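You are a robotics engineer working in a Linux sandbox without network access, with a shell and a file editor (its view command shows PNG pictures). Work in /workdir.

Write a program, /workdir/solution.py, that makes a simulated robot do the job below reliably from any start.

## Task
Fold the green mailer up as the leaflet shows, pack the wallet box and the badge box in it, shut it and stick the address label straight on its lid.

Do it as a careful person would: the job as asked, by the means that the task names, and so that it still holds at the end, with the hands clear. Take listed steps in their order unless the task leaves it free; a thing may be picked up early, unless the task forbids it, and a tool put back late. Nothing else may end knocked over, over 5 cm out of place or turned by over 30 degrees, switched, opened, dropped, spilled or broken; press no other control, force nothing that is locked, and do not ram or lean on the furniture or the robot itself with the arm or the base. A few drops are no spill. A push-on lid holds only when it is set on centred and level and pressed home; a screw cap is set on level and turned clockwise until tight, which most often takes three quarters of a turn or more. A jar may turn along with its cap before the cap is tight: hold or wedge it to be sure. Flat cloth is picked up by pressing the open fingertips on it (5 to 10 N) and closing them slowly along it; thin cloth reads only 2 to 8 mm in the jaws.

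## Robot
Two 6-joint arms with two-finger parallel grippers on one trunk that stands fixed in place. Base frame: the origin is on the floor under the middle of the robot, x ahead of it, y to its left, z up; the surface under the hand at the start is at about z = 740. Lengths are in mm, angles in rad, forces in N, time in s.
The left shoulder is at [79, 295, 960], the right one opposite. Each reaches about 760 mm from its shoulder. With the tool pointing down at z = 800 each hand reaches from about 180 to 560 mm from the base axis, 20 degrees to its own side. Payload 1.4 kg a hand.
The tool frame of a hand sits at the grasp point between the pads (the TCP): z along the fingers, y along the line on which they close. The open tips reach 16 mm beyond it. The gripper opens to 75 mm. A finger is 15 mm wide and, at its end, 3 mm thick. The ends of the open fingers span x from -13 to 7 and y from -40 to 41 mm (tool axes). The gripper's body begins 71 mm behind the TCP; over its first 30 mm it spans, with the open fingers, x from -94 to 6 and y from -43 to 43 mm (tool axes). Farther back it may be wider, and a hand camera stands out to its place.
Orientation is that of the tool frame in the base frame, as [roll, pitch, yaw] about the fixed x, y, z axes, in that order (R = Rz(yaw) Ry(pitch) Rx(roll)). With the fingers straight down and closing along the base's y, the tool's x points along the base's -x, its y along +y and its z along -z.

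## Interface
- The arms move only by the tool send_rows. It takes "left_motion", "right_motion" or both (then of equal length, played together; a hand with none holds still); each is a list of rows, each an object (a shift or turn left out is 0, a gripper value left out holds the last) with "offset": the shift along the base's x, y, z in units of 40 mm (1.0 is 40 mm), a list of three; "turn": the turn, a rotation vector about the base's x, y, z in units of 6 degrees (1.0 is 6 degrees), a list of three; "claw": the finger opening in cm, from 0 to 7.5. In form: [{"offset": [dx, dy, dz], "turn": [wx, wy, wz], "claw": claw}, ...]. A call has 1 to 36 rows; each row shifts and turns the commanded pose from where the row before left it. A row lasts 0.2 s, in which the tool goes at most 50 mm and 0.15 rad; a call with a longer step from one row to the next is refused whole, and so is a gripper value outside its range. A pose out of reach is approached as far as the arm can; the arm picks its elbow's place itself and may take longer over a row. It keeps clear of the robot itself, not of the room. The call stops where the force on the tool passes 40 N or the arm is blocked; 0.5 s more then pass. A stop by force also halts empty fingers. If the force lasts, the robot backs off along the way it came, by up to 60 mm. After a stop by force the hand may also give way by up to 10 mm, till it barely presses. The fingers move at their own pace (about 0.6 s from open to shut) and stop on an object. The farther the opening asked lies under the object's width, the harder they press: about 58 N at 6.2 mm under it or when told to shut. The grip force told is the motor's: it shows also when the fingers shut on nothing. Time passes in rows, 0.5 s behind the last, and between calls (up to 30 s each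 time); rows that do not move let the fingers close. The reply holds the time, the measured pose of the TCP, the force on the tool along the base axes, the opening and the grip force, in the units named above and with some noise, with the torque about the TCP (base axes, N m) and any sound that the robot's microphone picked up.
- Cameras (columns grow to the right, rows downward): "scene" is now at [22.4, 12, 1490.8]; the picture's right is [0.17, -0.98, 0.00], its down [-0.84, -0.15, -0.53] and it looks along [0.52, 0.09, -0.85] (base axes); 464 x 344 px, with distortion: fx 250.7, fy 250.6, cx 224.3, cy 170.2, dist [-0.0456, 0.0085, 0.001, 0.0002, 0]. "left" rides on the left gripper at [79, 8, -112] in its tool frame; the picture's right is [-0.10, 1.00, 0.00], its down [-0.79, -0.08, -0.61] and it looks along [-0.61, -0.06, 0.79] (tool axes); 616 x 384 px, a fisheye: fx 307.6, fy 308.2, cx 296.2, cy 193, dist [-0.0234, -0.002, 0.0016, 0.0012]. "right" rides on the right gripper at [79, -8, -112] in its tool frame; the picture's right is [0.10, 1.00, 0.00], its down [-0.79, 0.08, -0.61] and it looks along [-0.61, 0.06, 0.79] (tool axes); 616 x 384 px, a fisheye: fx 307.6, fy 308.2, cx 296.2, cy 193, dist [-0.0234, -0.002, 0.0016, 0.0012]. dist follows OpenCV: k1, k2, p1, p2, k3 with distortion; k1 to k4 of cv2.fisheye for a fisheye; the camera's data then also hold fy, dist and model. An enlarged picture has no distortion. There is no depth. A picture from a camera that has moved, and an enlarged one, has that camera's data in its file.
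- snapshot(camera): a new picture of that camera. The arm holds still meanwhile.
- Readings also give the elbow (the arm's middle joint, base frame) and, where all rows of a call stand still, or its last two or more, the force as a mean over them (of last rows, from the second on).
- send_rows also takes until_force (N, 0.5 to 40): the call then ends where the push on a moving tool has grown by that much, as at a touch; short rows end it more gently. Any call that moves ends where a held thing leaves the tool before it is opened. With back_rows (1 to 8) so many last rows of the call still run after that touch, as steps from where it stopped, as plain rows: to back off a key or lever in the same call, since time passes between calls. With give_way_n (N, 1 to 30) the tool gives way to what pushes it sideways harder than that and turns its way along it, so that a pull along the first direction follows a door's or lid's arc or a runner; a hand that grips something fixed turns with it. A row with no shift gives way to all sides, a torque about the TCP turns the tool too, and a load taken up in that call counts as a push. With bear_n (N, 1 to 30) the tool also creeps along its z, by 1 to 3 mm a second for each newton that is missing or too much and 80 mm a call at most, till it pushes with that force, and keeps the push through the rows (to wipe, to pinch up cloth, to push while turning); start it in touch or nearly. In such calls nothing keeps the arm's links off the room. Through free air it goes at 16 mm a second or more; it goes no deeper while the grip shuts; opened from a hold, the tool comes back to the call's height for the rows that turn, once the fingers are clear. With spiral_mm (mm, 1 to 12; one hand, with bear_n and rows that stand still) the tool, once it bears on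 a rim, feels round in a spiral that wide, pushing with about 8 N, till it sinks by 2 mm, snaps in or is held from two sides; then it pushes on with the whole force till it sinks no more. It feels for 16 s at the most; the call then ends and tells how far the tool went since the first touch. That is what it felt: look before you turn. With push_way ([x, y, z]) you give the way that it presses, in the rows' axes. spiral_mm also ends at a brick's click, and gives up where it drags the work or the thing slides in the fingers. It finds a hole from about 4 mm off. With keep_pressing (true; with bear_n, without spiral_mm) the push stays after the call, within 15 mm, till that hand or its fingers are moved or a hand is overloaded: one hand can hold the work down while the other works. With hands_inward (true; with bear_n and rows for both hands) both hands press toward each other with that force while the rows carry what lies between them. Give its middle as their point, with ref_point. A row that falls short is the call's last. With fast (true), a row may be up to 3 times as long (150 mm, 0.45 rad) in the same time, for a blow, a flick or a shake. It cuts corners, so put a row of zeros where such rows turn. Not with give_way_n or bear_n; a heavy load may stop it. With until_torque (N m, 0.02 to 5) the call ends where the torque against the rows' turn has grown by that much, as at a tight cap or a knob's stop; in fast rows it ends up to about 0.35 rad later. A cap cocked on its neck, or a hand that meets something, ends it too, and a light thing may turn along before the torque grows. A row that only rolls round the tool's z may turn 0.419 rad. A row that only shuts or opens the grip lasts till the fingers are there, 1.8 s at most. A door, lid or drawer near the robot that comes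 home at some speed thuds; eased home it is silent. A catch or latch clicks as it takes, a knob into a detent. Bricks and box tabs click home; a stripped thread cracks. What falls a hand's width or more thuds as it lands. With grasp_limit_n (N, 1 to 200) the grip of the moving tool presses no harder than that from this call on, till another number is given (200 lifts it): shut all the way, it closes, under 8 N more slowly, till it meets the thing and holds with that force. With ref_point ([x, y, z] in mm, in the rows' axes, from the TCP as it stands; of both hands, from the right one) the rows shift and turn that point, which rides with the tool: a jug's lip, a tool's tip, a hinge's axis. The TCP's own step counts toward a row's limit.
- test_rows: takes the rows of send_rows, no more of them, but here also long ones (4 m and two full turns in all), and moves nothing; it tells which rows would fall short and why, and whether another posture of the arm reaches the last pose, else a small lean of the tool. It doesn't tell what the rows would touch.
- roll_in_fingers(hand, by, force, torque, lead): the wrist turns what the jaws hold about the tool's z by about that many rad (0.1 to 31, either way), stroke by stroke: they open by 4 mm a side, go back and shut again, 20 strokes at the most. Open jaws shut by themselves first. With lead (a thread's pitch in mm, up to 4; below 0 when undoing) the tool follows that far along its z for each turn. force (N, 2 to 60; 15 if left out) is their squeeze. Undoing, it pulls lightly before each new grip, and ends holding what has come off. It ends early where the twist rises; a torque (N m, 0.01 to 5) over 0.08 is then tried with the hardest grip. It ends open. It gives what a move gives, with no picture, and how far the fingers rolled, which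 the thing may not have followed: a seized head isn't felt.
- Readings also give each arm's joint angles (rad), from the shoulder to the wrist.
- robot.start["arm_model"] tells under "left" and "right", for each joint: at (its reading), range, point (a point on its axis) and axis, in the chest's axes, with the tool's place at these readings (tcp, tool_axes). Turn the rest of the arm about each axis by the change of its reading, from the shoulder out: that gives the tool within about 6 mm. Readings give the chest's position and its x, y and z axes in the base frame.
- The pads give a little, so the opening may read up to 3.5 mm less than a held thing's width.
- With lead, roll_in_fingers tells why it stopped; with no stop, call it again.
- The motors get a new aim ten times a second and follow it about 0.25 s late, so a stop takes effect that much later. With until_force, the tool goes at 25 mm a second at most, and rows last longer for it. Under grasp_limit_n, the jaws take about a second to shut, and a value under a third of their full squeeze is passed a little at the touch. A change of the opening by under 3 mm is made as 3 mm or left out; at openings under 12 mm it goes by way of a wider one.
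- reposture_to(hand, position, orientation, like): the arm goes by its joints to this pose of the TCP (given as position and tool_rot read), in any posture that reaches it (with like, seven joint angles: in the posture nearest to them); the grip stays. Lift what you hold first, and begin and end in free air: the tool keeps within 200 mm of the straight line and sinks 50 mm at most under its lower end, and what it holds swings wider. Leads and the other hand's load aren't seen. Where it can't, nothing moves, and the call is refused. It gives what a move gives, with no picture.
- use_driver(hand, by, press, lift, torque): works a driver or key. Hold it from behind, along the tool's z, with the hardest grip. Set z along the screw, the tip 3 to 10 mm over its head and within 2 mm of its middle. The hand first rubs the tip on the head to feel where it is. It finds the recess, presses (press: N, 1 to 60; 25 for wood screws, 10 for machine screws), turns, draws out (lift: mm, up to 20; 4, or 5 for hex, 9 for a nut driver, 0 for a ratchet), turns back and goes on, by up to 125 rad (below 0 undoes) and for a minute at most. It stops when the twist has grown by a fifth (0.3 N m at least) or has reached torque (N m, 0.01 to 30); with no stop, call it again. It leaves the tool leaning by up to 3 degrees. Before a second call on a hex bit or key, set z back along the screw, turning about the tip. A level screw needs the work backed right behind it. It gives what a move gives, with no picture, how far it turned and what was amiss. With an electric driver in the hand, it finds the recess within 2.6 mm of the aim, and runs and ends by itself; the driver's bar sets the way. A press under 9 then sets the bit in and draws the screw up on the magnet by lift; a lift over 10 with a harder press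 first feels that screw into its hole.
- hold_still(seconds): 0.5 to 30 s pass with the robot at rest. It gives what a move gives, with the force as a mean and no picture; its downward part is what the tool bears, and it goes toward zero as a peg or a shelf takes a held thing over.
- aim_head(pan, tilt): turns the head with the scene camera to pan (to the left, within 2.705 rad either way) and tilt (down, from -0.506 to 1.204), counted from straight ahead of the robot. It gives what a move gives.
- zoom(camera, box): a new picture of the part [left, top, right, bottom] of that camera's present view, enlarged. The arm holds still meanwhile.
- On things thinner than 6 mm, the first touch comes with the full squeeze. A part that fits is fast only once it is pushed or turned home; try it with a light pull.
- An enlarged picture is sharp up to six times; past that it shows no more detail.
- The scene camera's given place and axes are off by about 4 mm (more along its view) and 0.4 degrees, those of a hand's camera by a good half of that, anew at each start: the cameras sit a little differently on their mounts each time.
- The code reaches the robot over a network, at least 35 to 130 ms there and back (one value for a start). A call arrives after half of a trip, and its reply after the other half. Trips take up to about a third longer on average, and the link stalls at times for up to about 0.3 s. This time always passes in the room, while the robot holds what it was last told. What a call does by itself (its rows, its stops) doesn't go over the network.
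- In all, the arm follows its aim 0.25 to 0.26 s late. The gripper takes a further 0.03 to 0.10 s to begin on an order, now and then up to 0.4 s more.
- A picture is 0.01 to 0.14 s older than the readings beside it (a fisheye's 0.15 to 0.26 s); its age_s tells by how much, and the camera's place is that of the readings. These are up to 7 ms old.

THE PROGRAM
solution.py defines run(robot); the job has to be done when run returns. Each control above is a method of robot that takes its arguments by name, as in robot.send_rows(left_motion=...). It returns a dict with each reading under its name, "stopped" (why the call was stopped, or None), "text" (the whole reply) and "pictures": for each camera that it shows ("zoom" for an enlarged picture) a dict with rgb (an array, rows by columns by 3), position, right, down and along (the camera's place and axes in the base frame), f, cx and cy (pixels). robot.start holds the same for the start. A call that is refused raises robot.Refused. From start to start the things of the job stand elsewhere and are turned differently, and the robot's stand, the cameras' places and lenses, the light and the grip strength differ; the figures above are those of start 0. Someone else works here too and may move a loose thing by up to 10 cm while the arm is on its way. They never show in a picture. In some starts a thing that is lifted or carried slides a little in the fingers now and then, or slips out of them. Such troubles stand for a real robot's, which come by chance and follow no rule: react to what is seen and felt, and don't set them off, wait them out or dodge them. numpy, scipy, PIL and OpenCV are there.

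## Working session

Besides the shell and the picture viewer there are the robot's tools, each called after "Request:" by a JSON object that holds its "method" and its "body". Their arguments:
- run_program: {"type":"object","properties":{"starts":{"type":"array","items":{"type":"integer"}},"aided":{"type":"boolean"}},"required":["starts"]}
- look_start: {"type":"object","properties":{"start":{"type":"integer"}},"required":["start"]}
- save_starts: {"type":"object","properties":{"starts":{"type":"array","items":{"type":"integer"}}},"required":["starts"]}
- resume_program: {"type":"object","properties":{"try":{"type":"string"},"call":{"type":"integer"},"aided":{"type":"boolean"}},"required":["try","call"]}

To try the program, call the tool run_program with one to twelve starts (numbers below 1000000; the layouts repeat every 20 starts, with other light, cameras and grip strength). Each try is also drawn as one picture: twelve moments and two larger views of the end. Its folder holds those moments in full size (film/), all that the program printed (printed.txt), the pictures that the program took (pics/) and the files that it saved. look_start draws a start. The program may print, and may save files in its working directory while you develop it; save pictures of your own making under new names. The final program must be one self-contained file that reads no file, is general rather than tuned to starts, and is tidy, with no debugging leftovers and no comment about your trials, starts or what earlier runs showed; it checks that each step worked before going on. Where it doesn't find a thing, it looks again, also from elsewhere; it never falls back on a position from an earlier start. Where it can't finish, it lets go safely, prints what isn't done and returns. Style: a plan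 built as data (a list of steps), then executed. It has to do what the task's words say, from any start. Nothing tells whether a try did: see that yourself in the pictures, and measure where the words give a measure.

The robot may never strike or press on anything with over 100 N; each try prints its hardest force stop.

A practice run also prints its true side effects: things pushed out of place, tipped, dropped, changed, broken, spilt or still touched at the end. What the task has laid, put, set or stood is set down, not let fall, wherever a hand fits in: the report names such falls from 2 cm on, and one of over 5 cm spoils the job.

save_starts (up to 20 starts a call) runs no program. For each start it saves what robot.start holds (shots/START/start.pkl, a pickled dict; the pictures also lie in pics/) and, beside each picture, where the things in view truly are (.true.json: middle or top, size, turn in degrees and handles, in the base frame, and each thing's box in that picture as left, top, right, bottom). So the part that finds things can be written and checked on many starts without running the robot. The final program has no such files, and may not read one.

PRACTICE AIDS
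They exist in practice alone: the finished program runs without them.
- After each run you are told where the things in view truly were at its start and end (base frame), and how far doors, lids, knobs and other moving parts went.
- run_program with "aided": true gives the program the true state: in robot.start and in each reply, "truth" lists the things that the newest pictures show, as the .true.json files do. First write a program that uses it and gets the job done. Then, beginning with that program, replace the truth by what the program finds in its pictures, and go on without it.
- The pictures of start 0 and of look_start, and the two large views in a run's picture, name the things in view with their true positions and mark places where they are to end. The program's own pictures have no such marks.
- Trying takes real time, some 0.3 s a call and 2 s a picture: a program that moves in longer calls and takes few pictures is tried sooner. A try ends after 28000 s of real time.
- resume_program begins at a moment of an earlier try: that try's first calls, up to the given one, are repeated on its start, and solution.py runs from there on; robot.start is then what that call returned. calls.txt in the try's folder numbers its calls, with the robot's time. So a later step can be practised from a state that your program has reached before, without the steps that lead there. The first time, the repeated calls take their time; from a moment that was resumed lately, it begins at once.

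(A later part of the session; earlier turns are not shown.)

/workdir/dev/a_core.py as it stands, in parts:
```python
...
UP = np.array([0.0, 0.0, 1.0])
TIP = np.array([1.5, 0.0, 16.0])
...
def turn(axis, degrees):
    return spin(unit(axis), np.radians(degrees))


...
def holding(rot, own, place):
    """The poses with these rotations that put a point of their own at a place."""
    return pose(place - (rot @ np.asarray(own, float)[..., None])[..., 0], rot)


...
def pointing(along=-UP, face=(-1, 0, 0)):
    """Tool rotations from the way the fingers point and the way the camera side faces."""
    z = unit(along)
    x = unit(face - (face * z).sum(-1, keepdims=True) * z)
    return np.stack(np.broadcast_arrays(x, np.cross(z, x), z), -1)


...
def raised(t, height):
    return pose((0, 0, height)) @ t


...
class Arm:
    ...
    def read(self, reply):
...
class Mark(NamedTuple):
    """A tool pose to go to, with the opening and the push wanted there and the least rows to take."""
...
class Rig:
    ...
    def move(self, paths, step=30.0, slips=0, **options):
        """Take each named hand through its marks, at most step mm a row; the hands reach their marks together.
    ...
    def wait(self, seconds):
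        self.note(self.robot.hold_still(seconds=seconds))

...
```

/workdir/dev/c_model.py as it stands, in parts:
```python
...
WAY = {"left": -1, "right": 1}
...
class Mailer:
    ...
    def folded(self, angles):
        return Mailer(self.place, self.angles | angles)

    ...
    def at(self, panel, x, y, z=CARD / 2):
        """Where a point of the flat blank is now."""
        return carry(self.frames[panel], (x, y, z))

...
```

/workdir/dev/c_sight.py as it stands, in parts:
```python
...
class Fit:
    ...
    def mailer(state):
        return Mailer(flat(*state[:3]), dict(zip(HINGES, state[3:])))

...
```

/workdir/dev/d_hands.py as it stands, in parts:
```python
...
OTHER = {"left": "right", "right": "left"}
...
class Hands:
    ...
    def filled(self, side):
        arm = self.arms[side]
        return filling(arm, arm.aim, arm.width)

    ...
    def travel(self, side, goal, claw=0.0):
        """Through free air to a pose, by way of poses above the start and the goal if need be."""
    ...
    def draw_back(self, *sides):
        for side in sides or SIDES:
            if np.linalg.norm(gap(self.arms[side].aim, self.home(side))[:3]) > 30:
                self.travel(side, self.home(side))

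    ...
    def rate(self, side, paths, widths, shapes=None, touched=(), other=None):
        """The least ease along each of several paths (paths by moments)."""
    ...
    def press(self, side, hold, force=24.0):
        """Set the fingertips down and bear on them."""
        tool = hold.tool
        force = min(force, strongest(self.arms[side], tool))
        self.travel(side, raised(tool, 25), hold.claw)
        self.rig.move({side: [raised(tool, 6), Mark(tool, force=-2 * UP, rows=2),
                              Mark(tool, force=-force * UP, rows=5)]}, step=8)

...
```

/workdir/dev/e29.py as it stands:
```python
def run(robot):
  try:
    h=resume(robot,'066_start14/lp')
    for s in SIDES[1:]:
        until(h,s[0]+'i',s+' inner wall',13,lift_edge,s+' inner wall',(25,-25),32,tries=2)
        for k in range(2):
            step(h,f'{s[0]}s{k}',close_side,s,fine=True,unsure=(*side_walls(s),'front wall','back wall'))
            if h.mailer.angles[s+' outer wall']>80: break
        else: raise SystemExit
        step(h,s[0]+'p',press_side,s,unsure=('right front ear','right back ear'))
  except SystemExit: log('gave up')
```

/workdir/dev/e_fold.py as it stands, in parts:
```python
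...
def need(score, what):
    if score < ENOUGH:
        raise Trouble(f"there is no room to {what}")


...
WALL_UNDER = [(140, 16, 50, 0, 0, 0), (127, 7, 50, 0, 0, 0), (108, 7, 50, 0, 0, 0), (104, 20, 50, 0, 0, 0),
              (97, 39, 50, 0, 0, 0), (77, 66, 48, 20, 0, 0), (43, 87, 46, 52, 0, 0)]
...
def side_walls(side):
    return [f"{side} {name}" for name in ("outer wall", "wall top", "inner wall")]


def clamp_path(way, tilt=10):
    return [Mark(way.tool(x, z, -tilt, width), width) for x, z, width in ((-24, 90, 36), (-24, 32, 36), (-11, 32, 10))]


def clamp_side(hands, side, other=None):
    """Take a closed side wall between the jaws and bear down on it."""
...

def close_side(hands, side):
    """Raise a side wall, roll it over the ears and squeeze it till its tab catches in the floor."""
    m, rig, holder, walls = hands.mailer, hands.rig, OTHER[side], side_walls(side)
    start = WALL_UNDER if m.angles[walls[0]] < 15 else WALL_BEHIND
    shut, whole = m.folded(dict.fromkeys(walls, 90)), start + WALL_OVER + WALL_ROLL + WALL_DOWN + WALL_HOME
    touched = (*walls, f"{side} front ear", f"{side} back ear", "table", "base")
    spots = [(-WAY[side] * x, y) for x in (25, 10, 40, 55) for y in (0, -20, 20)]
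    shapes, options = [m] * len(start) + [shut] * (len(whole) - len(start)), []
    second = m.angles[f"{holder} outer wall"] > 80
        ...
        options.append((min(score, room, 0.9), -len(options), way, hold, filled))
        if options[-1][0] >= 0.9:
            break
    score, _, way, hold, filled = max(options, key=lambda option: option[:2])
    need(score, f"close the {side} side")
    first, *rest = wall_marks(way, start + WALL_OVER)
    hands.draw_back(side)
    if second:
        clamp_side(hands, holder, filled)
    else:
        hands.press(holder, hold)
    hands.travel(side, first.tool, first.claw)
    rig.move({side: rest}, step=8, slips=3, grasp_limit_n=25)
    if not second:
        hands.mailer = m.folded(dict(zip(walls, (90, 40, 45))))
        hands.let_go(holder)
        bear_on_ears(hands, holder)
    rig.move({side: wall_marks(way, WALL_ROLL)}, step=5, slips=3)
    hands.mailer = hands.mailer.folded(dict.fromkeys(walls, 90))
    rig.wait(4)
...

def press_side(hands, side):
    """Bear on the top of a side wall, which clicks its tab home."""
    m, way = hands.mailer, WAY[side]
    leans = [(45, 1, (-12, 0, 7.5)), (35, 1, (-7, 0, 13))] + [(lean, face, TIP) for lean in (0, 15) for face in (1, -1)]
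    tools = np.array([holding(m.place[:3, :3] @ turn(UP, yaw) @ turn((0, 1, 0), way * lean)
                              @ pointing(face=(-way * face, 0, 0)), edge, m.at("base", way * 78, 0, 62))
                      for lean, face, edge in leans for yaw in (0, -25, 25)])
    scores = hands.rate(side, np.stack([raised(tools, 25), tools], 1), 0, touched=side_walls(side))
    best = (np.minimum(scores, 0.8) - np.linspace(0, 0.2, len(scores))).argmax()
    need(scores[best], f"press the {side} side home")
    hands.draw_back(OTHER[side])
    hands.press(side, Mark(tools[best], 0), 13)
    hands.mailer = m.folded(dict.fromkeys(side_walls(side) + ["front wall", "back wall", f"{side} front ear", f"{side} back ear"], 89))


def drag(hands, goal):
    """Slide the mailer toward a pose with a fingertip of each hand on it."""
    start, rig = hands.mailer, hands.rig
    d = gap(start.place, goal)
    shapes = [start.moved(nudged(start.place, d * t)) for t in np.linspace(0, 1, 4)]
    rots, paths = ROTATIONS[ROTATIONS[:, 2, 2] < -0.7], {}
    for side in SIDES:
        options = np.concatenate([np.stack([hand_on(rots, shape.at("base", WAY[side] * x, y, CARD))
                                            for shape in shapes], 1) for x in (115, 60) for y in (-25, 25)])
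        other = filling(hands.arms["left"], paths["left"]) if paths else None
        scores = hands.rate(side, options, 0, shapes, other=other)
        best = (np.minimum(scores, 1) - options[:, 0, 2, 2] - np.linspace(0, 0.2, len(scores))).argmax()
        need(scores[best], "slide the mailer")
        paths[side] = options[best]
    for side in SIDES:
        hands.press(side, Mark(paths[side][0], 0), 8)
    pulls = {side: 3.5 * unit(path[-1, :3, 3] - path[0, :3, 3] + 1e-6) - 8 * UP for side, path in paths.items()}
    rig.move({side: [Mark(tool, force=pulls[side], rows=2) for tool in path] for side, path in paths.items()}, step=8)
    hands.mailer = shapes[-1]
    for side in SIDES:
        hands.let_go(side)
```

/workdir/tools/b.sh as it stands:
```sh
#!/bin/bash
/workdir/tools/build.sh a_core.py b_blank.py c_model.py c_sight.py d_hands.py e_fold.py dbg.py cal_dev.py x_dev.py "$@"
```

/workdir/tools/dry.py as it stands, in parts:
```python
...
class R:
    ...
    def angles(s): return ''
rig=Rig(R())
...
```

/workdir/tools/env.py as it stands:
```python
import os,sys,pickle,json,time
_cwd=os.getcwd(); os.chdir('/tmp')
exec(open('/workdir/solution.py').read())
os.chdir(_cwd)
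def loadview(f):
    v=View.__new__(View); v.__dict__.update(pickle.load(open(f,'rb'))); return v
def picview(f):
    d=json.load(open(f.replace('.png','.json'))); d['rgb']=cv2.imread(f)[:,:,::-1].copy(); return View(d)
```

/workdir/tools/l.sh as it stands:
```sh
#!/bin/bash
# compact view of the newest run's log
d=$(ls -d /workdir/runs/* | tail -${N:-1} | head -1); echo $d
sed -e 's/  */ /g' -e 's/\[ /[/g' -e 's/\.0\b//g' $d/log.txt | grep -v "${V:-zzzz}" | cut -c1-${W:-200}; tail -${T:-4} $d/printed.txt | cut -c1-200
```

```bash
cd /workdir && W=130 tools/l.sh
```

```text
/workdir/runs/070_start14
== ri0
 need get under the right inner wall 0.44 cpu 0.4
280 creas r 178,-27,13 m0,2,1 f0,0,-1 w75 BW=88 FW=88 M=[428,13,741]-96 RBE=63 RFE=61 RIW=0 ROW=0 RWT=0 t0
281 creas r 180,-30,2 m-2,5,3 f-3,2,-20 w74 LIW=86 M=[428,13,742]-96
282 creas r 177,-31,2 m-4,6,3 f-3,1,-18 w59 M=[427,13,742]-96 RIW=2
283 creas r 178,-30,2 m-6,5,3 f-3,1,-15 w55 M=[427,14,742]-96 RIW=1 RWT=-0
284 creas r 170,-29,18 m-6,4,2 f-4,1,-17 w52 M=[424,15,742]-95 RFE=76 RIW=37
286 creas r 180,-25,9 m-2,0,3 f0,-1,3 w75 M=[424,17,742]-95 RIW=17
287 lift_ r 179,-20,45 m-1,-5,2 f0,-1,3 w75 
SEEN FW=89? BW=88? LFE=89? LBE=89? LOW=90 LWT=89(93) LIW=89 LW=4 RFE=76 RBE=64 RIW=16 [425. 12.] -96 [424, 17, 742] -95 3s
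saved ri0 at call 289
== rs0
 need close the right side 0.9 cpu 3.6
 need take hold of the left side 0.49 cpu 3.6
291 clamp l -77,8,32 m0,2,1 f0,0,0 w36 LBE=89 LIW=86 LLW=2 LOW=89 LWT=92
292 clamp l -78,6,31 m1,4,4 f0,-1,2 w9 LWT=93 M=[421,10,756]-96 RBE=64 t10
293 clamp l -80,8,33 m3,2,3 f-2,-5,2 w9 M=[421,11,756]-96
295 close r 215,0,3 m-1,0,2 f-1,1,0 w0 M=[421,11,755]-96 RIW=17
296 close r 199,0,3 m-5,0,2 f-2,1,-1 w0 M=[420,11,755]-96
297 close r 189,-1,13 m1,1,5 f2,-1,2 w0 
298 close r 184,0,33 m-1,0,4 f1,-1,1 w0 RBE=64 RIW=18 ROW=2 RWT=1
299 close r 169,0,55 m-2,0,5 f1,-1,1 w20 LOW=90 M=[421,11,757]-96 RIW=30 ROW=10 RWT=8 t11
300 close r 166,8,56 m-22,-8,14 f-4,-1,0 w52 BW=86 LBE=90 LIW=85 LWT=94 M=[426,18,757]-94 RBE=65 RIW=34 ROW=16 RWT=14
301 close r 114,6,68 m-5,-6,2 f-1,0,-1 w72 LBE=89 LIW=86 LOW=89 M=[428,20,755]-94 RBE=66 RFE=76 ROW=14 RWT=87 t9
302 close r 104,4,47 m-31,-4,18 f-5,0,-2 w63 LWT=93 M=[428,23,753]-94 RIW=20 ROW=8 RWT=53 t8
303 close r 100,6,44 m-34,-6,14 f-5,0,-4 w58 LIW=87 M=[430,26,751]-93 RBE=67 RFE=78 ROW=17 RWT=54 t6
304 close r 108,-5,38 m-31,5,28 f-4,-2,2 w27 LIW=86 LOW=90 LWT=94 M=[427,32,750]-95 RFE=74 RIW=19 ROW=16 RWT=42
 ! 305 ['stopped in row 3 (right hand): the held thing left the tool; the commanded pose is now the measured one']
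306 move l -101,10,32 m24,0,4 f4,0,-3 w9 M=[427,36,748]-95 RIW=15 ROW=14 t5
306 move r 110,-16,27 m-32,16,34 f-4,-2,0 w16 
306 close r 110,-16,27 m-32,16,34 f-4,-2,0 w16 
307 close r 108,-16,23 m-31,16,34 f-4,-1,-2 w17 LOW=89 LWT=93 M=[426,37,746]-96 ROW=15 RWT=46 t3
309 close r 107,-19,25 m-34,19,25 f-5,1,-2 w24 LWT=94 M=[427,36,747]-95 RBE=68 RIW=16 ROW=16 RWT=51 t4
310 close r 103,-15,23 m-36,15,14 f-4,1,-2 w35 M=[428,36,747]-94 RBE=69 RFE=75 ROW=18 RWT=61
311 close r 101,-10,22 m-34,10,3 f-3,3,-7 w35 FW=87 LIW=88 LWT=92 M=[430,38,744]-93 RBE=70 RFE=89 ROW=25 RWT=67 t2
312 close r 100,-8,18 m-31,8,-2 f-4,4,-9 w34 LIW=89 LWT=89 M=[431,38,742]-93 RBE=71 RFE=95 ROW=27 RWT=68 t0
 ! 313 ['stopped in row 1 (right hand): the held thing left the tool; the commanded pose is now the measured one']
314 move l -105,11,32 m28,-1,3 f5,2,-7 w9 LIW=90 LWT=90 M=[433,42,742]-92 RBE=76 RFE=80 RIW=14 ROW=33 RWT=62
314 move r 98,-4,24 m-25,4,-6 f-4,4,-8 w23 
314 close r 98,-4,24 m-25,4,-6 f-4,4,-8 w23 
315 close r 98,-1,30 m-21,1,-8 f-3,2,-3 w18 M=[434,43,742]-91 RBE=78 RFE=81 RIW=9 ROW=39 RWT=60
316 close r 84,-1,45 m-4,1,-20 f-2,4,-7 w8 M=[435,43,741]-91 RBE=84 RFE=85 RIW=-4 ROW=60 RWT=39
318 close r 64,-3,49 m15,3,-30 f-3,9,-21 w3 RBE=88 RFE=88 RIW=-2 ROW=83 RWT=4
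319 close r 65,-5,44 m14,5,-28 f-4,10,-24 w3 
320 close r 98,0,22 m-19,0,-6 f-3,3,-8 w28 FW=87 M=[434,42,742]-91 RBE=79 RFE=80 RIW=8 ROW=31 RWT=53
321 close r 98,0,21 m-19,0,-6 f-3,3,-6 w28 M=[435,42,742]-91
322 close r 90,3,86 m-11,-3,7 f0,-2,3 w28 LIW=87 LOW=90 LWT=92 M=[431,22,755]-92 RBE=85 RFE=85 RIW=5 ROW=57 RWT=27 t9
323 clear r 90,-19,120 m-2,-1,5 f0,-1,3 w43 FW=87 LOW=89 M=[430,22,754]-92 RFE=84 ROW=50 t8
325 clear l -85,-25,60 m-6,1,1 f-2,-2,3 w24 BW=87 LWT=91 M=[430,24,741]-91 RBE=81 RFE=81 t0
SEEN FW=87? BW=88? LFE=90? LBE=89 LOW=91 LWT=89 LIW=89 RFE=81 RBE=78? ROW=34 RWT=6(23) RIW=26(4) [431. 20.] -92 [430, 24, 741] -91
saved rs0 at call 329
== rs1
 need close the right side 0.9 cpu 7.4
 need take hold of the left side 0.56 cpu 7.4
331 clamp l -77,10,34 m0,0,-1 f0,1,-1 w36 
332 clamp l -80,10,33 m3,0,2 f0,-2,2 w9 LIW=88 M=[428,18,755]-91 t10
333 clamp l -78,8,34 m1,2,1 f-2,-5,2 w9 
335 close r 137,1,77 m-2,-1,1 f-1,0,0 w74 RIW=4 ROW=36 RWT=22
336 close r 113,3,70 m-4,-3,0 f-2,1,-2 w74 
337 close r 79,2,63 m-5,-2,2 f-1,1,-2 w64 LIW=89 RBE=83 RFE=83 RIW=11 ROW=43 RWT=44 t9
338 close r 76,-5,47 m-10,5,11 f0,0,-1 w58 FW=87 RIW=15 ROW=46 RWT=56
339 close r 78,-7,53 m-1,7,13 f2,-2,3 w55 FW=88 LIW=88 M=[426,18,755]-92 RBE=82 RFE=82 RIW=34 ROW=38 RWT=35 t10
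340 close r 89,-15,40 m-11,15,21 f-1,0,-2 w52 M=[423,17,754]-94 RBE=80 RFE=80 RIW=59 ROW=32 RWT=22 t9
341 close r 91,-16,35 m-13,16,22 f-3,0,-5 w51 FW=87 LIW=89 LWT=90 M=[423,17,753]-94 RIW=64 RWT=21 t8
343 close r 84,-18,38 m-11,18,12 f-3,2,-4 w50 LWT=91 M=[423,18,753]-94 RBE=83 RFE=83 RIW=67 ROW=47 RWT=11
344 close r 83,-16,31 m-15,16,7 f-2,3,-5 w50 LWT=90 M=[424,19,751]-93 RBE=85 RFE=85 ROW=59 RWT=13 t6
345 close r 97,-14,18 m-30,14,6 f-1,2,-5 w50 LIW=90 LWT=89 M=[425,20,749]-92 RIW=66 ROW=55 RWT=30 t5
346 close r 95,-11,16 m-27,11,0 f-2,5,-8 w50 LIW=92 LWT=88 M=[426,20,747]-92 ROW=56 t3
347 close r 97,-10,15 m-23,10,2 f-2,4,-3 w50 M=[426,21,747]-92
348 close r 96,-10,18 m-19,10,3 f-2,3,-2 w50 LIW=90 LWT=90 M=[427,21,749]-92 ROW=54 RWT=31 t4
349 close r 96,-11,19 m-17,11,5 f-1,2,0 w50 BW=87 LIW=89 M=[426,21,750]-92 RBE=84 RFE=84 ROW=52 t5
351 close r 95,-11,17 m-16,11,2 f-1,4,-8 w50 BW=88 LIW=90 LWT=89 M=[427,22,749]-92 RWT=32 t4
352 close r 95,-11,11 m-16,11,5 f-1,3,-9 w50 LIW=92 LWT=87 M=[427,22,746]-92 RBE=85 RFE=85 ROW=54 RWT=31 t2
353 close r 95,-11,11 m-16,11,5 f-1,3,-4 w50 LIW=93 LWT=86 M=[427,23,746]-92
354 close r 96,-11,11 m-17,11,5 f-1,3,-3 w50 LWT=87
355 close r 92,-12,70 m-13,12,23 f1,-2,8 w50 FW=88 LBE=90 LIW=86 LOW=90 LWT=94 M=[426,3,772]-92 RBE=86 RFE=86 RIW=64 ROW=60 RWT=9 
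 ! 356 ['stopped in row 3 (right hand): the held thing left the tool; the commanded pose is now the measured one']
357 clear l -76,-30,60 m2,-1,3 f-1,-2,3 w24 LBE=89 LIW=87 LOW=89 LWT=91 M=[423,17,741]-91 RFE=83 RIW=36 RWT=29 t0
359 clear r 83,-42,165 m-2,1,2 f0,0,1 w43 BW=88 RBE=83 ROW=45
SEEN FW=87? BW=88? LFE=89? LBE=89 LOW=91 LWT=90 LIW=89 RFE=83 RBE=82? ROW=42(45) RWT=84(30) RIW=114(36) [425. 13.] -92 [423, 17, 7
saved rs1 at call 363
gave up
```

```bash
cd /workdir && python3 - <<'E'
s=open('/workdir/dev/e_fold.py').read()
s=s.replace('''def clamp_path(way, tilt=10):
    return [Mark(way.tool(x, z, -tilt, width), width) for x, z, width in ((-24, 90, 36), (-24, 32, 36), (-11, 32, 10))]
''','''def tuck_ears(hands, side):
    """Push both ears of a side far in with the open fingers, or they would jam the rising wall."""
    m, way, ears = hands.mailer, WAY[side], [f"{side} front ear", f"{side} back ear"]
    start = min(m.angles[ear] for ear in ears)
    moments = [(start, start - 25, 30), (start, start - 15, 0), (90, 90, 0), (115, 115, 0), (140, 140, 0), (90, 80, 0), (85, 70, 30)]
    shapes = [m.folded(dict.fromkeys(ears, angle)) for angle, _, _ in moments]
    ends = np.array([[m.folded({ear: angle}).at(ear, way * 114, y, -4) + height * UP for ear, y in zip(ears, (-72, 72))]
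                     for _, angle, height in moments])
    widths = np.linalg.norm(ends[:, 1] - ends[:, 0], axis=1).clip(30, 55) - 2
    paths = np.array([holding(m.place[:3, :3] @ turn((1, 0, 0), slant) @ turn((0, 1, 0), way * lean)
                              @ pointing(face=(way * face, 0, 0)), TIP, ends.mean(1))
                      for slant in (0, 10, 20) for lean, face in ((25, -1), (15, -1), (55, 1), (65, 1))])
    scores = hands.rate(side, paths, widths, shapes, ears, hands.filled(OTHER[side]))
    best = (np.minimum(scores, 0.8) - np.linspace(0, 0.1, len(paths))).argmax()
    need(scores[best], f"push the {side} ears in")
    marks = [Mark(tool, width, m.way((-way * push, 0, 0)), gradual=True)
             for tool, width, push in zip(paths[best], widths, (0, 0, 1, 2, 3, 0, 0))]
    hands.travel(side, marks[0].tool, widths[0])
    hands.rig.move({side: marks[1:5]}, step=8, grasp_limit_n=25)
    hands.rig.wait(9)
    hands.rig.move({side: marks[5:]}, step=8)
    hands.mailer = shapes[-1]


def clamp_path(way):
    return [Mark(way.tool(x, z, 0, width), width) for x, z, width in ((-21, 90, 36), (-21, 34, 36), (-8, 34, 10))]
''')
s=s.replace('''        clamp_side(hands, holder, filled)
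''','''        clamp_side(hands, holder, filled)
        if start is WALL_UNDER:
            tuck_ears(hands, side)
''')
open('/workdir/dev/e_fold.py','w').write(s)
E
sed -i "s#066_start14/lp#070_start14/ri0#; s/for k in range(2)/for k in range(1)/" dev/e29.py; tools/b.sh e29.py
python3 tools/dry.py '
L=dict(back_wall=88,front_wall=88,left_outer_wall=90,left_wall_top=90,left_inner_wall=90,left_front_ear=90,left_back_ear=90,right_front_ear=62,right_back_ear=62,right_inner_wall=16)
for P in [(428,9,-97),(400,0,-90),(400,40,-80)]:
  h=H(*P,**L); T(close_side,h,"right"); print(NEEDS)
'
```

```text
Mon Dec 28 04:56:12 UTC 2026
[('close the right side', 0.9), ('take hold of the left side', -0.56), ('push the right ears in', -0.15)]
[('close the right side', 0.9), ('take hold of the left side', -0.31), ('push the right ears in', 0.52)]
[('close the right side', 0.9), ('take hold of the left side', -0.1), ('push the right ears in', 0.56)]
```

Request:
{"method": "resume_program", "body": {"try": "070_start14", "call": 289, "aided": true}}

```text
start 14: the program ran to its end; ended at 860 s after 1 calls; force stops 0; side effects: none; picture: runs/071_start14/film.png
truly, at the start (base frame, mm): green mailer middle [406.0, 57.0, 741.0], turned -88.0 degrees; wallet box middle [450.0, 349.0, 749.0], turned -94.0 degrees; green mailer inside top [410.0, 58.0, 743.0], turned -88.0 degrees; badge box middle [563.0, 351.0, 748.0], turned -160.0 degrees; address label middle [511.0, -311.0, 815.0], turned -75.0 degrees; green mailer right front ear middle [331.0, -48.0, 741.0], turned to -0.0 degrees (shut 90.0, open 0.0); green mailer front wall middle [326.0, 54.0, 741.0], turned to 0.0 degrees (shut 90.0, open 0.0); green mailer right outer wall middle [410.0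, -56.0, 741.0], turned to -0.0 degrees (shut 90.0, open 0.0); green mailer right wall top middle [412.0, -88.0, 741.0], turned to -0.0 degrees (shut 90.0, open 0.0); green mailer right inner wall middle [413.0, -120.0, 741.0], turned to -0.0 degrees (shut 90.0, open 0.0); green mailer right back ear middle [490.0, -42.0, 741.0], turned to 0.0 degrees (shut 90.0, open 0.0); green mailer left front ear middle [323.0, 157.0, 741.0], turned to -0.0 degrees (shut 90.0, open 0.0); green mailer back wall middle [487.0, 60.0, 741.0], turned to -0.0 degrees (shut 90.0, open 0.0); green mailer left outer wall middle [402.0, 170.0, 741.0], turned to -0.0 degrees (shut 90.0, open 0.0); green mailer left wall top middle [401.0, 203.0, 741.0], turned to -0.0 degrees (shut 90.0, open 0.0); green mailer right lid wing middle [570.0, -30.0, 741.0], turned to 0.0 degrees (shut 90.0, open 0.0)
truly, at the end (base frame, mm): green mailer middle [424.0, 17.0, 742.0], turned -95.0 degrees; wallet box middle [450.0, 349.0, 749.0], turned -94.0 degrees; green mailer inside top [428.0, 16.0, 743.0], turned -95.0 degrees; badge box middle [563.0, 351.0, 748.0], turned -160.0 degrees; address label middle [511.0, -311.0, 815.0], turned -75.0 degrees; label feeder middle [550.0, -301.0, 777.0], turned -75.0 degrees; green mailer right inner wall middle [408.0, -159.0, 750.0], turned to 17.4 degrees (shut 90.0, open 0.0); green mailer right wall top middle [411.0, -129.0, 742.0], turned to -0.3 degrees (shut 90.0, open 0.0); green mailer right lid wing middle [470.0, -82.0, 851.0], turned to 0.0 degrees (shut 90.0, open 0.0); green mailer left lid wing middle [486.0, 105.0, 851.0], turned to 2.8 degrees (shut 90.0, open 0.0); green mailer left wall top middle [432.0, 96.0, 800.0], turned to 92.6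 degrees (shut 90.0, open 0.0); green mailer left outer wall middle [432.0, 100.0, 771.0], turned to 89.5 degrees (shut 90.0, open 0.0); green mailer right outer wall middle [414.0, -96.0, 742.0], turned to 0.0 degrees (shut 90.0, open 0.0); green mailer left inner wall middle [431.0, 93.0, 772.0], turned to 86.7 degrees (shut 90.0, open 0.0); green mailer right front ear middle [387.0, -66.0, 770.0], turned to 76.6 degrees (shut 90.0, open 0.0); green mailer right back ear middle [448.0, -76.0, 770.0], turned to 63.9 degrees (shut 90.0, open 0.0)
truly, parts that move: green mailer right front ear turns from 90 (shut) to 0 (open) degrees: -0 at the start, -0 to 76.6 on the way, 76.6 at the end; green mailer front wall turns from 90 (shut) to 0 (open) degrees: 0 at the start, 0 to 88.8 on the way, 88.8 at the end; green mailer right outer wall turns from 90 (shut) to 0 (open) degrees: -0 at the start, -0.1 to 0.6 on the way, 0 at the end; green mailer right wall top turns from 90 (shut) to 0 (open) degrees: -0 at the start, -0.4 to 0.6 on the way, -0.3 at the end; green mailer right inner wall turns from 90 (shut) to 0 (open) degrees: -0 at the start, -0 to 37.4 on the way, 17.4 at the end; green mailer right back ear turns from 90 (shut) to 0 (open) degrees: 0 at the start, 0 to 63.9 on the way, 63.9 at the end; green mailer left front ear turns from 90 (shut) to 0 (open) degrees: -0 at the start, -0 to -0 on the way, -0 at the end; green mailer back wall turns from 90 (shut) to 0 (open) degrees: -0 at the start, -0 to 88.4 on the way, 88.4 at the end
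```

```bash
cd /workdir && W=130 tools/l.sh
```

```text
/workdir/runs/071_start14
== rs0
 need close the right side 0.9 cpu 0.4
 need take hold of the left side -0.45 cpu 0.4
TROUBLE there is no room to take hold of the left side
SEEN FW=88? BW=88? LFE=89? LBE=89? LOW=90 LWT=89(93) LIW=89 RFE=77 RBE=64 RWT=6(-0) RIW=15 [425. 12.] -96 [424, 17, 742] -95 3s
saved rs0 at call 290
gave up
```

```bash
cd /workdir && python3 tools/dry.py '
L=dict(back_wall=88,front_wall=88,left_outer_wall=90,left_wall_top=90,left_inner_wall=90,left_front_ear=90,left_back_ear=90,right_front_ear=62,right_back_ear=62,right_inner_wall=16)
h=H(425,12,-96,**L); side="left"
for m,sc,_,w in straddles(h,side,"left outer wall",(0,-10,10),clamp_path,None,side_walls(side))[:4]:
  print(round(sc,2),carry(inv(h.mailer.place),w.foot).round(),[why(side,k.tool,k.claw,h.solids(),side_walls(side)) for k in clamp_path(w)])
for m,sc,_,w in straddles(h,side,"left outer wall",(0,-10,10),clamp_path,None,side_walls(side)+["left front ear","left back ear"])[:4]:
  print(round(sc,2),carry(inv(h.mailer.place),w.foot).round(),[why(side,k.tool,k.claw,h.solids(),side_walls(side)+["left front ear","left back ear"]) for k in clamp_path(w)])
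'
```

```text
1.06 [-83.   0.   0.] ['lean30 az-96 flap#6:1.28 lid#-5:2.87', 'lean30 az-96 lid#6:1.12 left wing#7:1.12', 'lean30 az-96 left front ear#-17:1.06 lid#6:1.12']
1.33 [-83.  10.   0.] ['lean40 az-96 flap#6:2.17 lid#-5:3.37', 'lean40 az-96 lid#6:2.00 left wing#7:2.02', 'lean40 az-96 left back ear#-21:1.33 left front ear#-17:1.45']
0.99 [-83.  10.   0.] ['lean50 az-96 flap#6:3.88 J3:3.99', 'lean50 az-96 front wall#-1:1.75 left wall top#1:1.97', 'lean50 az-96 left front ear#-14:0.99 left back ear#-21:1.68']
0.88 [-83.   0.   0.] ['lean40 az-96 flap#6:3.00 lid#-5:4.32', 'lean40 az-96 front wall#-6:2.04 left front ear#-6:2.29', 'lean40 az-96 left front ear#-14:0.88 front wall#-6:2.04']
1.12 [-83.   0.   0.] ['lean30 az-96 flap#6:1.28 lid#-5:2.87', 'lean30 az-96 lid#6:1.12 left wing#7:1.12', 'lean30 az-96 lid#6:1.12 left wing#7:1.12']
1.5 [-83. -10.   0.] ['lean30 az-96 flap#6:2.11 left wing#6:3.72', 'lean30 az-96 lid#6:1.95 left wing#7:1.95', 'lean30 az-96 lid#6:1.95 left wing#7:1.95']
1.27 [-83. -10.   0.] ['lean40 az-96 flap#6:3.83 J3:4.53', 'lean40 az-96 front wall#-6:1.27 left wall top#1:2.77', 'lean40 az-96 front wall#-6:1.27 left wall top#1:2.77']
1.5 [-83.   0.   0.] ['lean40 az-96 flap#6:3.00 lid#-5:4.32', 'lean40 az-96 front wall#-6:2.04 left wall top#1:2.71', 'lean40 az-96 front wall#-6:2.04 left wall top#1:2.71']
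```

```bash
cd /workdir && python3 tools/dry.py '
L=dict(back_wall=88,front_wall=88,left_outer_wall=90,left_wall_top=90,left_inner_wall=90,left_front_ear=90,left_back_ear=90,right_front_ear=62,right_back_ear=62,right_inner_wall=16)
h=H(425,12,-96,**L); m=h.mailer
whole=WALL_UNDER+WALL_OVER+WALL_ROLL+WALL_DOWN+WALL_HOME
wr=Straddle(m,"right outer wall",0,30,1)
for f in (1,-1):
 for lean in (30,-30):
  w=Straddle(m,"right outer wall",0,lean,f); 
  if (m.place[:3,:3].T@w.rot)[1,2]>0 and (m.place[:3,:3].T@w.rot)[1,0]<0: wr=w
wl=straddles(h,"left","left outer wall",(0,),clamp_path,None,side_walls("left"))[0][3]
bl=balls(h.arms["left"],clamp_path(wl)[2].tool,10)
for mk,x in list(zip(wall_marks(wr,whole),whole))[6::2]:
  br=balls(h.arms["right"],mk.tool,mk.claw); d=cdist(bl,br)-SHY[:,None]-SHY; i,j=np.unravel_index(d.argmin(),d.shape); print(x,round(d.min()),i-FINGERS,j-FINGERS,carry(inv(m.place),bl[i]).round(),carry(inv(m.place),br[j]).round())
'
```

```text
(43, 87, 46, 52, 0, 0) 163 0 -45 [-52. -35. 118.] [124.  -4.  89.]
(-35, 82, 37, 64, 1, 0) 90 0 -45 [-52. -35. 118.] [46. -4. 84.]
(-14, 70, 38, 20, 3, 2) 113 0 -45 [-52. -35. 118.] [67. -4. 72.]
(-12.5, 59, 32, 16.5, 10, 4) 96 16 16 [-59.  -8. 243.] [152. -17. 247.]
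(-33, 38, 10, 35, 2, 1) 11 16 16 [-59.  -8. 243.] [ 67. -16. 242.]
(-31, 13, 0, 33, 3, 0) -19 16 16 [-59.  -8. 243.] [ 33. -16. 217.]
(-14, 19, 0, 16, -1, 0) -12 16 16 [-59.  -8. 243.] [ 42. -15. 223.]
(-8.5, 16, 0, 0, 4, 0) -9 16 16 [-59.  -8. 243.] [ 44. -15. 220.]
(-18, 13, 0, 28, 2, 0) -8 16 16 [-59.  -8. 243.] [ 44. -15. 217.]
(-18, 90, 0, 28, 0, 0) 1 16 16 [-59.  -8. 243.] [ 44. -15. 294.]
```

```bash
cd /workdir && python3 tools/dry.py '
L=dict(back_wall=88,front_wall=88,left_outer_wall=90,left_wall_top=90,left_inner_wall=90,left_front_ear=90,left_back_ear=90,right_front_ear=62,right_back_ear=62,right_inner_wall=16)
h=H(425,12,-96,**L); m=h.mailer; side="right"; walls=side_walls(side); start=WALL_UNDER
shut, whole = m.folded(dict.fromkeys(walls, 90)), start + WALL_OVER + WALL_ROLL+WALL_DOWN + WALL_HOME
touched = (*walls, f"{side} front ear", f"{side} back ear", "table", "base"); shapes=[m]*len(start)+[shut]*(len(whole)-len(start))
for _,sc,_,way in straddles(h, side, walls[0], (0, -10, 10), lambda way: wall_marks(way, whole), shapes, touched)[:5]:
  filled = np.vstack([filling(h.arms[side], *mark[:2]) for mark in wall_marks(way, whole[len(start) - 1:])])
  T_=side_walls("left")+["left front ear","left back ear"]
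  _,s2,_,w=straddles(h,"left","left outer wall",(0,-10,10,20),clamp_path,None,T_,filled)[0]
  d=lambda w:(carry(inv(m.place),w.foot).round()[1],(m.place[:3,:3].T@w.rot).round(1)[1,[0,2]])
  print(round(sc,2),d(way),round(s2,2),d(w),[why("left",k.tool,k.claw,h.solids(),T_,filled) for k in clamp_path(w)][::2])
'
```

```text
1.06 (np.float64(0.0), array([-0.9,  0.5])) -0.52 (np.float64(10.0), array([-1. , -0.2])) ['lean10 az84 flap#9:-0.86 lid#-3:-0.69', 'lean10 az84 left wing#9:-1.10 lid#9:-0.96']
0.96 (np.float64(10.0), array([-0.8,  0.6])) -0.39 (np.float64(0.0), array([-0.9,  0.3])) ['lean20 az-96 flap#6:-0.39 other:0.10', 'lean20 az-96 left wing#7:-0.55 lid#6:-0.55']
0.87 (np.float64(-10.0), array([-0.9,  0.5])) -0.43 (np.float64(0.0), array([-0.9,  0.3])) ['lean20 az-96 other:-0.43 flap#6:-0.39', 'lean20 az-96 other:-1.02 left wing#7:-0.55']
0.72 (np.float64(0.0), array([-0.8,  0.6])) -0.39 (np.float64(0.0), array([-0.9,  0.3])) ['lean20 az-96 flap#6:-0.39 other:0.44', 'lean20 az-96 left wing#7:-0.55 lid#6:-0.55']
0.22 (np.float64(-10.0), array([-0.9,  0.3])) 0.48 (np.float64(-10.0), array([-0.6,  0.8])) ['lean50 az-96 other:0.60 J3:3.63', 'lean50 az-96 front wall#-6:0.48 other:0.69']
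```

```bash
cd /workdir && python3 - <<'E'
s=open('/workdir/dev/e_fold.py').read()
a=s.index("def clamp_path("); b=s.index("def close_side(")
open('/workdir/dev/old_clamp.py','w').write(s[a:b])
s=s[:a]+'''def bear_on_side(hands, side, force, other=None):
    """Bear on the top of a closed side wall, with the sloping edge of the fingers if there is room."""
    m, way = hands.mailer, WAY[side]
    leans = [(45, 1, (-12, 0, 7.5)), (35, 1, (-7, 0, 13))] + [(lean, face, TIP) for lean in (15, 0) for face in (1, -1)]
    tools = np.array([holding(m.place[:3, :3] @ turn(UP, yaw) @ turn((0, 1, 0), way * lean)
                              @ pointing(face=(-way * face, 0, 0)), edge, m.at("base", way * 78, 0, 62))
                      for lean, face, edge in leans for yaw in (0, -25, 25)])
    touched = (*side_walls(side), f"{side} front ear", f"{side} back ear")
    scores = hands.rate(side, np.stack([raised(tools, 25), tools], 1), 0, touched=touched, other=other)
    best = (np.minimum(scores, 0.8) - np.linspace(0, 0.2, len(scores))).argmax()
    need(scores[best], f"bear on the {side} side")
    hands.draw_back(OTHER[side])
    hands.press(side, Mark(tools[best], 0), force)


'''+s[b:]
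s=s.replace("        clamp_side(hands, holder, filled)\n","        bear_on_side(hands, holder, 17, filled)\n")
a=s.index("def press_side("); b=s.index("def drag(")
s=s[:a]+'''def press_side(hands, side):
    """Press a closed side down, which clicks its tab home and draws the front and back walls upright."""
    bear_on_side(hands, side, 13)
    drawn = side_walls(side) + ["front wall", "back wall", f"{side} front ear", f"{side} back ear"]
    hands.mailer = hands.mailer.folded(dict.fromkeys(drawn, 89))


'''+s[b:]
open('/workdir/dev/e_fold.py','w').write(s)
E
tools/b.sh e29.py
python3 tools/dry.py '
L=dict(back_wall=88,front_wall=88,left_outer_wall=90,left_wall_top=90,left_inner_wall=90,left_front_ear=90,left_back_ear=90,right_front_ear=62,right_back_ear=62,right_inner_wall=16)
for P in [(428,9,-97),(400,0,-90),(400,40,-80)]:
  h=H(*P,**L); T(close_side,h,"right"); print(NEEDS)
'
```

```text
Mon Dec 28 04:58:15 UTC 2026
[('close the right side', 0.9), ('bear on the left side', 0.93), ('push the right ears in', -0.15)]
[('close the right side', 0.9), ('bear on the left side', 0.9), ('push the right ears in', 0.52)]
[('close the right side', 0.9), ('bear on the left side', 0.38), ('push the right ears in', 0.56)]
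```

Request:
{"method": "resume_program", "body": {"try": "070_start14", "call": 289, "aided": true}}

```text
start 14: the program ran to its end; ended at 877 s after 5 calls; force stops 0; side effects: none; picture: runs/072_start14/film.png
truly, at the start (base frame, mm): green mailer middle [406.0, 57.0, 741.0], turned -88.0 degrees; wallet box middle [450.0, 349.0, 749.0], turned -94.0 degrees; green mailer inside top [410.0, 58.0, 743.0], turned -88.0 degrees; badge box middle [563.0, 351.0, 748.0], turned -160.0 degrees; address label middle [511.0, -311.0, 815.0], turned -75.0 degrees; green mailer right front ear middle [331.0, -48.0, 741.0], turned to -0.0 degrees (shut 90.0, open 0.0); green mailer front wall middle [326.0, 54.0, 741.0], turned to 0.0 degrees (shut 90.0, open 0.0); green mailer right outer wall middle [410.0, -56.0, 741.0], turned to -0.0 degrees (shut 90.0, open 0.0); green mailer right wall top middle [412.0, -88.0, 741.0], turned to -0.0 degrees (shut 90.0, open 0.0); green mailer right inner wall middle [413.0, -120.0, 741.0], turned to -0.0 degrees (shut 90.0, open 0.0); green mailer right back ear middle [490.0, -42.0, 741.0], turned to 0.0 degrees (shut 90.0, open 0.0); green mailer left front ear middle [323.0, 157.0, 741.0], turned to -0.0 degrees (shut 90.0, open 0.0); green mailer back wall middle [487.0, 60.0, 741.0], turned to -0.0 degrees (shut 90.0, open 0.0); green mailer left outer wall middle [402.0, 170.0, 741.0], turned to -0.0 degrees (shut 90.0, open 0.0); green mailer left wall top middle [401.0, 203.0, 741.0], turned to -0.0 degrees (shut 90.0, open 0.0); green mailer right lid wing middle [570.0, -30.0, 741.0], turned to 0.0 degrees (shut 90.0, open 0.0)
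truly, at the end (base frame, mm): green mailer middle [424.0, 16.0, 742.0], turned -95.0 degrees; wallet box middle [450.0, 349.0, 749.0], turned -94.0 degrees; green mailer inside top [428.0, 16.0, 743.0], turned -95.0 degrees; badge box middle [563.0, 351.0, 748.0], turned -160.0 degrees; address label middle [511.0, -311.0, 815.0], turned -75.0 degrees; label feeder middle [550.0, -301.0, 777.0], turned -75.0 degrees; green mailer right inner wall middle [408.0, -159.0, 750.0], turned to 17.4 degrees (shut 90.0, open 0.0); green mailer right wall top middle [411.0, -129.0, 742.0], turned to -0.3 degrees (shut 90.0, open 0.0); green mailer left lid wing middle [486.0, 105.0, 851.0], turned to 2.8 degrees (shut 90.0, open 0.0); green mailer right lid wing middle [470.0, -82.0, 851.0], turned to 0.0 degrees (shut 90.0, open 0.0); green mailer left wall top middle [432.0, 96.0, 800.0], turned to 92.7 degrees (shut 90.0, open 0.0); green mailer left outer wall middle [432.0, 100.0, 771.0], turned to 89.5 degrees (shut 90.0, open 0.0); green mailer left inner wall middle [431.0, 92.0, 772.0], turned to 86.6 degrees (shut 90.0, open 0.0); green mailer right outer wall middle [414.0, -96.0, 742.0], turned to 0.0 degrees (shut 90.0, open 0.0); green mailer right front ear middle [387.0, -66.0, 770.0], turned to 76.5 degrees (shut 90.0, open 0.0); green mailer left back ear middle [461.0, 94.0, 770.0], turned to 89.4 degrees (shut 90.0, open 0.0)
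truly, parts that move: green mailer right front ear turns from 90 (shut) to 0 (open) degrees: -0 at the start, -0 to 76.6 on the way, 76.5 at the end; green mailer front wall turns from 90 (shut) to 0 (open) degrees: 0 at the start, 0 to 88.8 on the way, 88.8 at the end; green mailer right outer wall turns from 90 (shut) to 0 (open) degrees: -0 at the start, -0 to -0 on the way, 0 at the end; green mailer right wall top turns from 90 (shut) to 0 (open) degrees: -0 at the start, -0.3 to -0 on the way, -0.3 at the end; green mailer right inner wall turns from 90 (shut) to 0 (open) degrees: -0 at the start, -0 to 17.4 on the way, 17.4 at the end; green mailer right back ear turns from 90 (shut) to 0 (open) degrees: 0 at the start, 0 to 63.9 on the way, 63.9 at the end; green mailer left front ear turns from 90 (shut) to 0 (open) degrees: -0 at the start, -0 to -0 on the way, -0 at the end; green mailer back wall turns from 90 (shut) to 0 (open) degrees: -0 at the start, -0 to 88.4 on the way, 88.4 at the end
```

```bash
cd /workdir && W=130 tools/l.sh
```

```text
/workdir/runs/072_start14
== rs0
 need close the right side 0.9 cpu 0.4
 need bear on the left side 0.64 cpu 0.4
 need push the right ears in -0.08 cpu 0.5
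TROUBLE there is no room to push the right ears in
292 clear l -93,-1,91 m-1,0,2 f-1,0,0 w0 BW=88 FW=88 LBE=89 LIW=86 LLW=2 LOW=89 LWT=92 M=[424,16,742]-95 RFE=76 t0
SEEN FW=88? BW=88? LFE=89? LBE=89 LOW=90 LWT=89(93) LIW=89 RFE=76 RBE=64? RWT=5(-0) RIW=13(17) [425. 12.] -96 [424, 16, 742] -95 3
saved rs0 at call 294
gave up
```

```bash
cd /workdir && python3 - <<'E'
s=open('/workdir/dev/e_fold.py').read()
s=s.replace('''    paths = np.array([holding(m.place[:3, :3] @ turn((1, 0, 0), slant) @ turn((0, 1, 0), way * lean)
                              @ pointing(face=(way * face, 0, 0)), TIP, ends.mean(1))
                      for slant in (0, 10, 20) for lean, face in ((25, -1), (15, -1), (55, 1), (65, 1))])
''','''    paths = np.array([holding(m.place[:3, :3] @ turn((1, 0, 0), slant) @ turn((0, 1, 0), way * lean)
                              @ pointing(face=(way * face, 0, 0)), TIP, ends.mean(1))
                      for slant in (0, 10, 20) for lean, face in ((35, -1), (25, -1), (15, -1), (55, 1), (65, 1))])
    DBG.append((paths,widths,shapes,ears,hands.filled(OTHER[side])))
''')
open('/tmp/e_fold_dbg.py','w').write(s)
E
cp dev/e_fold.py /tmp/e_fold_keep.py; cp /tmp/e_fold_dbg.py dev/e_fold.py; tools/b.sh e29.py; cp /tmp/e_fold_keep.py dev/e_fold.py
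python3 tools/dry.py '
DBG=[]
L=dict(back_wall=88,front_wall=88,left_outer_wall=90,left_wall_top=90,left_inner_wall=90,left_front_ear=90,left_back_ear=90,right_front_ear=62,right_back_ear=62,right_inner_wall=16)
h=H(425,12,-96,**L); T(close_side,h,"right"); p,w,sh,e,o=DBG[0]; print(w)
for i in range(len(p)): print(i,[why("right",p[i,k],w[k],h.solids(sh[k]),e,o) for k in (1,4,6)])
'
```

```text
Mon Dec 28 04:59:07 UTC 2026
[53.  53.  34.1 35.8 50.1 37.  42. ]
0 ['lean35 az-6 J6:0.68 right inner wall#-28:1.43', 'lean35 az-6 J6:-0.08 right wing#-24:0.57', 'lean35 az-6 J6:0.51 right wing#-24:1.52']
1 ['lean25 az-6 J6:0.49 right wing#2:2.00', 'lean25 az-6 J6:-0.18 right wing#-24:0.56', 'lean25 az-6 J6:0.35 right wing#-24:1.14']
2 ['lean15 az-6 J6:0.24 right wing#2:1.21', 'lean15 az-6 J6:-0.36 right wing#-25:0.56', 'lean15 az-6 J6:0.11 right wing#2:0.90']
3 ['lean55 az-6 right wing#-5:0.55 table#15:0.98', 'lean55 az-6 right inner wall#15:-0.15 right wing#-2:0.55', 'lean55 az-6 right wing#-4:1.13 J5:3.34']
4 ['lean65 az-6 table#15:-1.35 right wing#-5:1.25', 'lean65 az-6 table#15:-1.33 right inner wall#15:-0.55', 'lean65 az-6 table#15:1.18 right wing#-5:1.24']
5 ['lean36 az-20 J6:0.66 right inner wall#-5:0.77', 'lean36 az-20 J6:-0.07 front wall#-6:0.60', 'lean36 az-20 J6:0.50 right wing#-24:2.25']
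6 ['lean27 az-26 J6:0.44 right inner wall#-5:2.20', 'lean27 az-26 J6:-0.22 front wall#-1:0.02', 'lean27 az-26 J6:0.29 right wing#-24:2.10']
7 ['lean18 az-39 J6:0.14 right wing#-24:2.02', 'lean18 az-39 J6:-0.46 front wall#-2:0.19', 'lean18 az-39 J6:0.01 right wing#2:2.10']
8 ['lean56 az-13 table#15:0.96 right wing#-5:2.00', 'lean56 az-13 right inner wall#15:-0.16 front wall#-31:0.44', 'lean56 az-13 right wing#-3:2.28 front wall#-36:3.31']
9 ['lean65 az-11 table#15:-1.32 right wing#-5:2.35', 'lean65 az-11 table#15:-1.31 right inner wall#15:-0.56', 'lean65 az-11 table#15:1.20 right wing#-8:2.50']
10 ['lean40 az-32 right inner wall#-5:0.09 J6:0.69', 'lean40 az-32 J6:0.01 front wall#-6:0.18', 'lean40 az-32 J6:0.54 right inner wall#6:2.79']
11 ['lean32 az-42 J6:0.43 right inner wall#-5:1.45', 'lean32 az-42 front wall#-1:-0.31 J6:-0.19', 'lean32 az-42 J6:0.29 right wing#-24:3.13']
12 ['lean25 az-58 J6:0.10 right inner wall#-9:2.75', 'lean25 az-58 front wall#-1:-0.67 J6:-0.49', 'lean25 az-58 J6:-0.04 front wall#-6:2.55']
13 ['lean57 az-19 table#15:0.92 right inner wall#-29:2.79', 'lean57 az-19 front wall#-31:-0.55 right inner wall#15:-0.19', 'lean57 az-19 front wall#-36:2.58 J3:3.18']
14 ['lean67 az-15 table#15:-1.26 right inner wall#-29:2.01', 'lean67 az-15 table#15:-1.25 right inner wall#15:-0.60', 'lean67 az-15 table#15:1.27 right inner wall#15:2.79']
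```

```bash
cd /workdir && python3 - <<'E'
s=open('/workdir/dev/e_fold.py').read()
s=s.replace("for slant in (0, 10, 20) for lean, face in ((25, -1), (15, -1), (55, 1), (65, 1))])","for slant in (0, 6) for lean, face in ((46, 1), (40, 1), (35, -1), (45, -1), (25, -1))])")
open('/workdir/dev/e_fold.py','w').write(s)
E
tools/b.sh e29.py
python3 tools/dry.py '
L=dict(back_wall=88,front_wall=88,left_outer_wall=90,left_wall_top=90,left_inner_wall=90,left_front_ear=90,left_back_ear=90,right_front_ear=62,right_back_ear=62,right_inner_wall=16)
for P in [(425,12,-96),(400,0,-90),(400,40,-80)]:
  h=H(*P,**L); T(close_side,h,"right"); print(NEEDS)
'
```

```text
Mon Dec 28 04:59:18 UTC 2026
[('close the right side', 0.9), ('bear on the left side', 0.93), ('push the right ears in', 0.62)]
[('close the right side', 0.9), ('bear on the left side', 0.9), ('push the right ears in', 0.69)]
[('close the right side', 0.9), ('bear on the left side', 0.38), ('push the right ears in', 0.81)]
```

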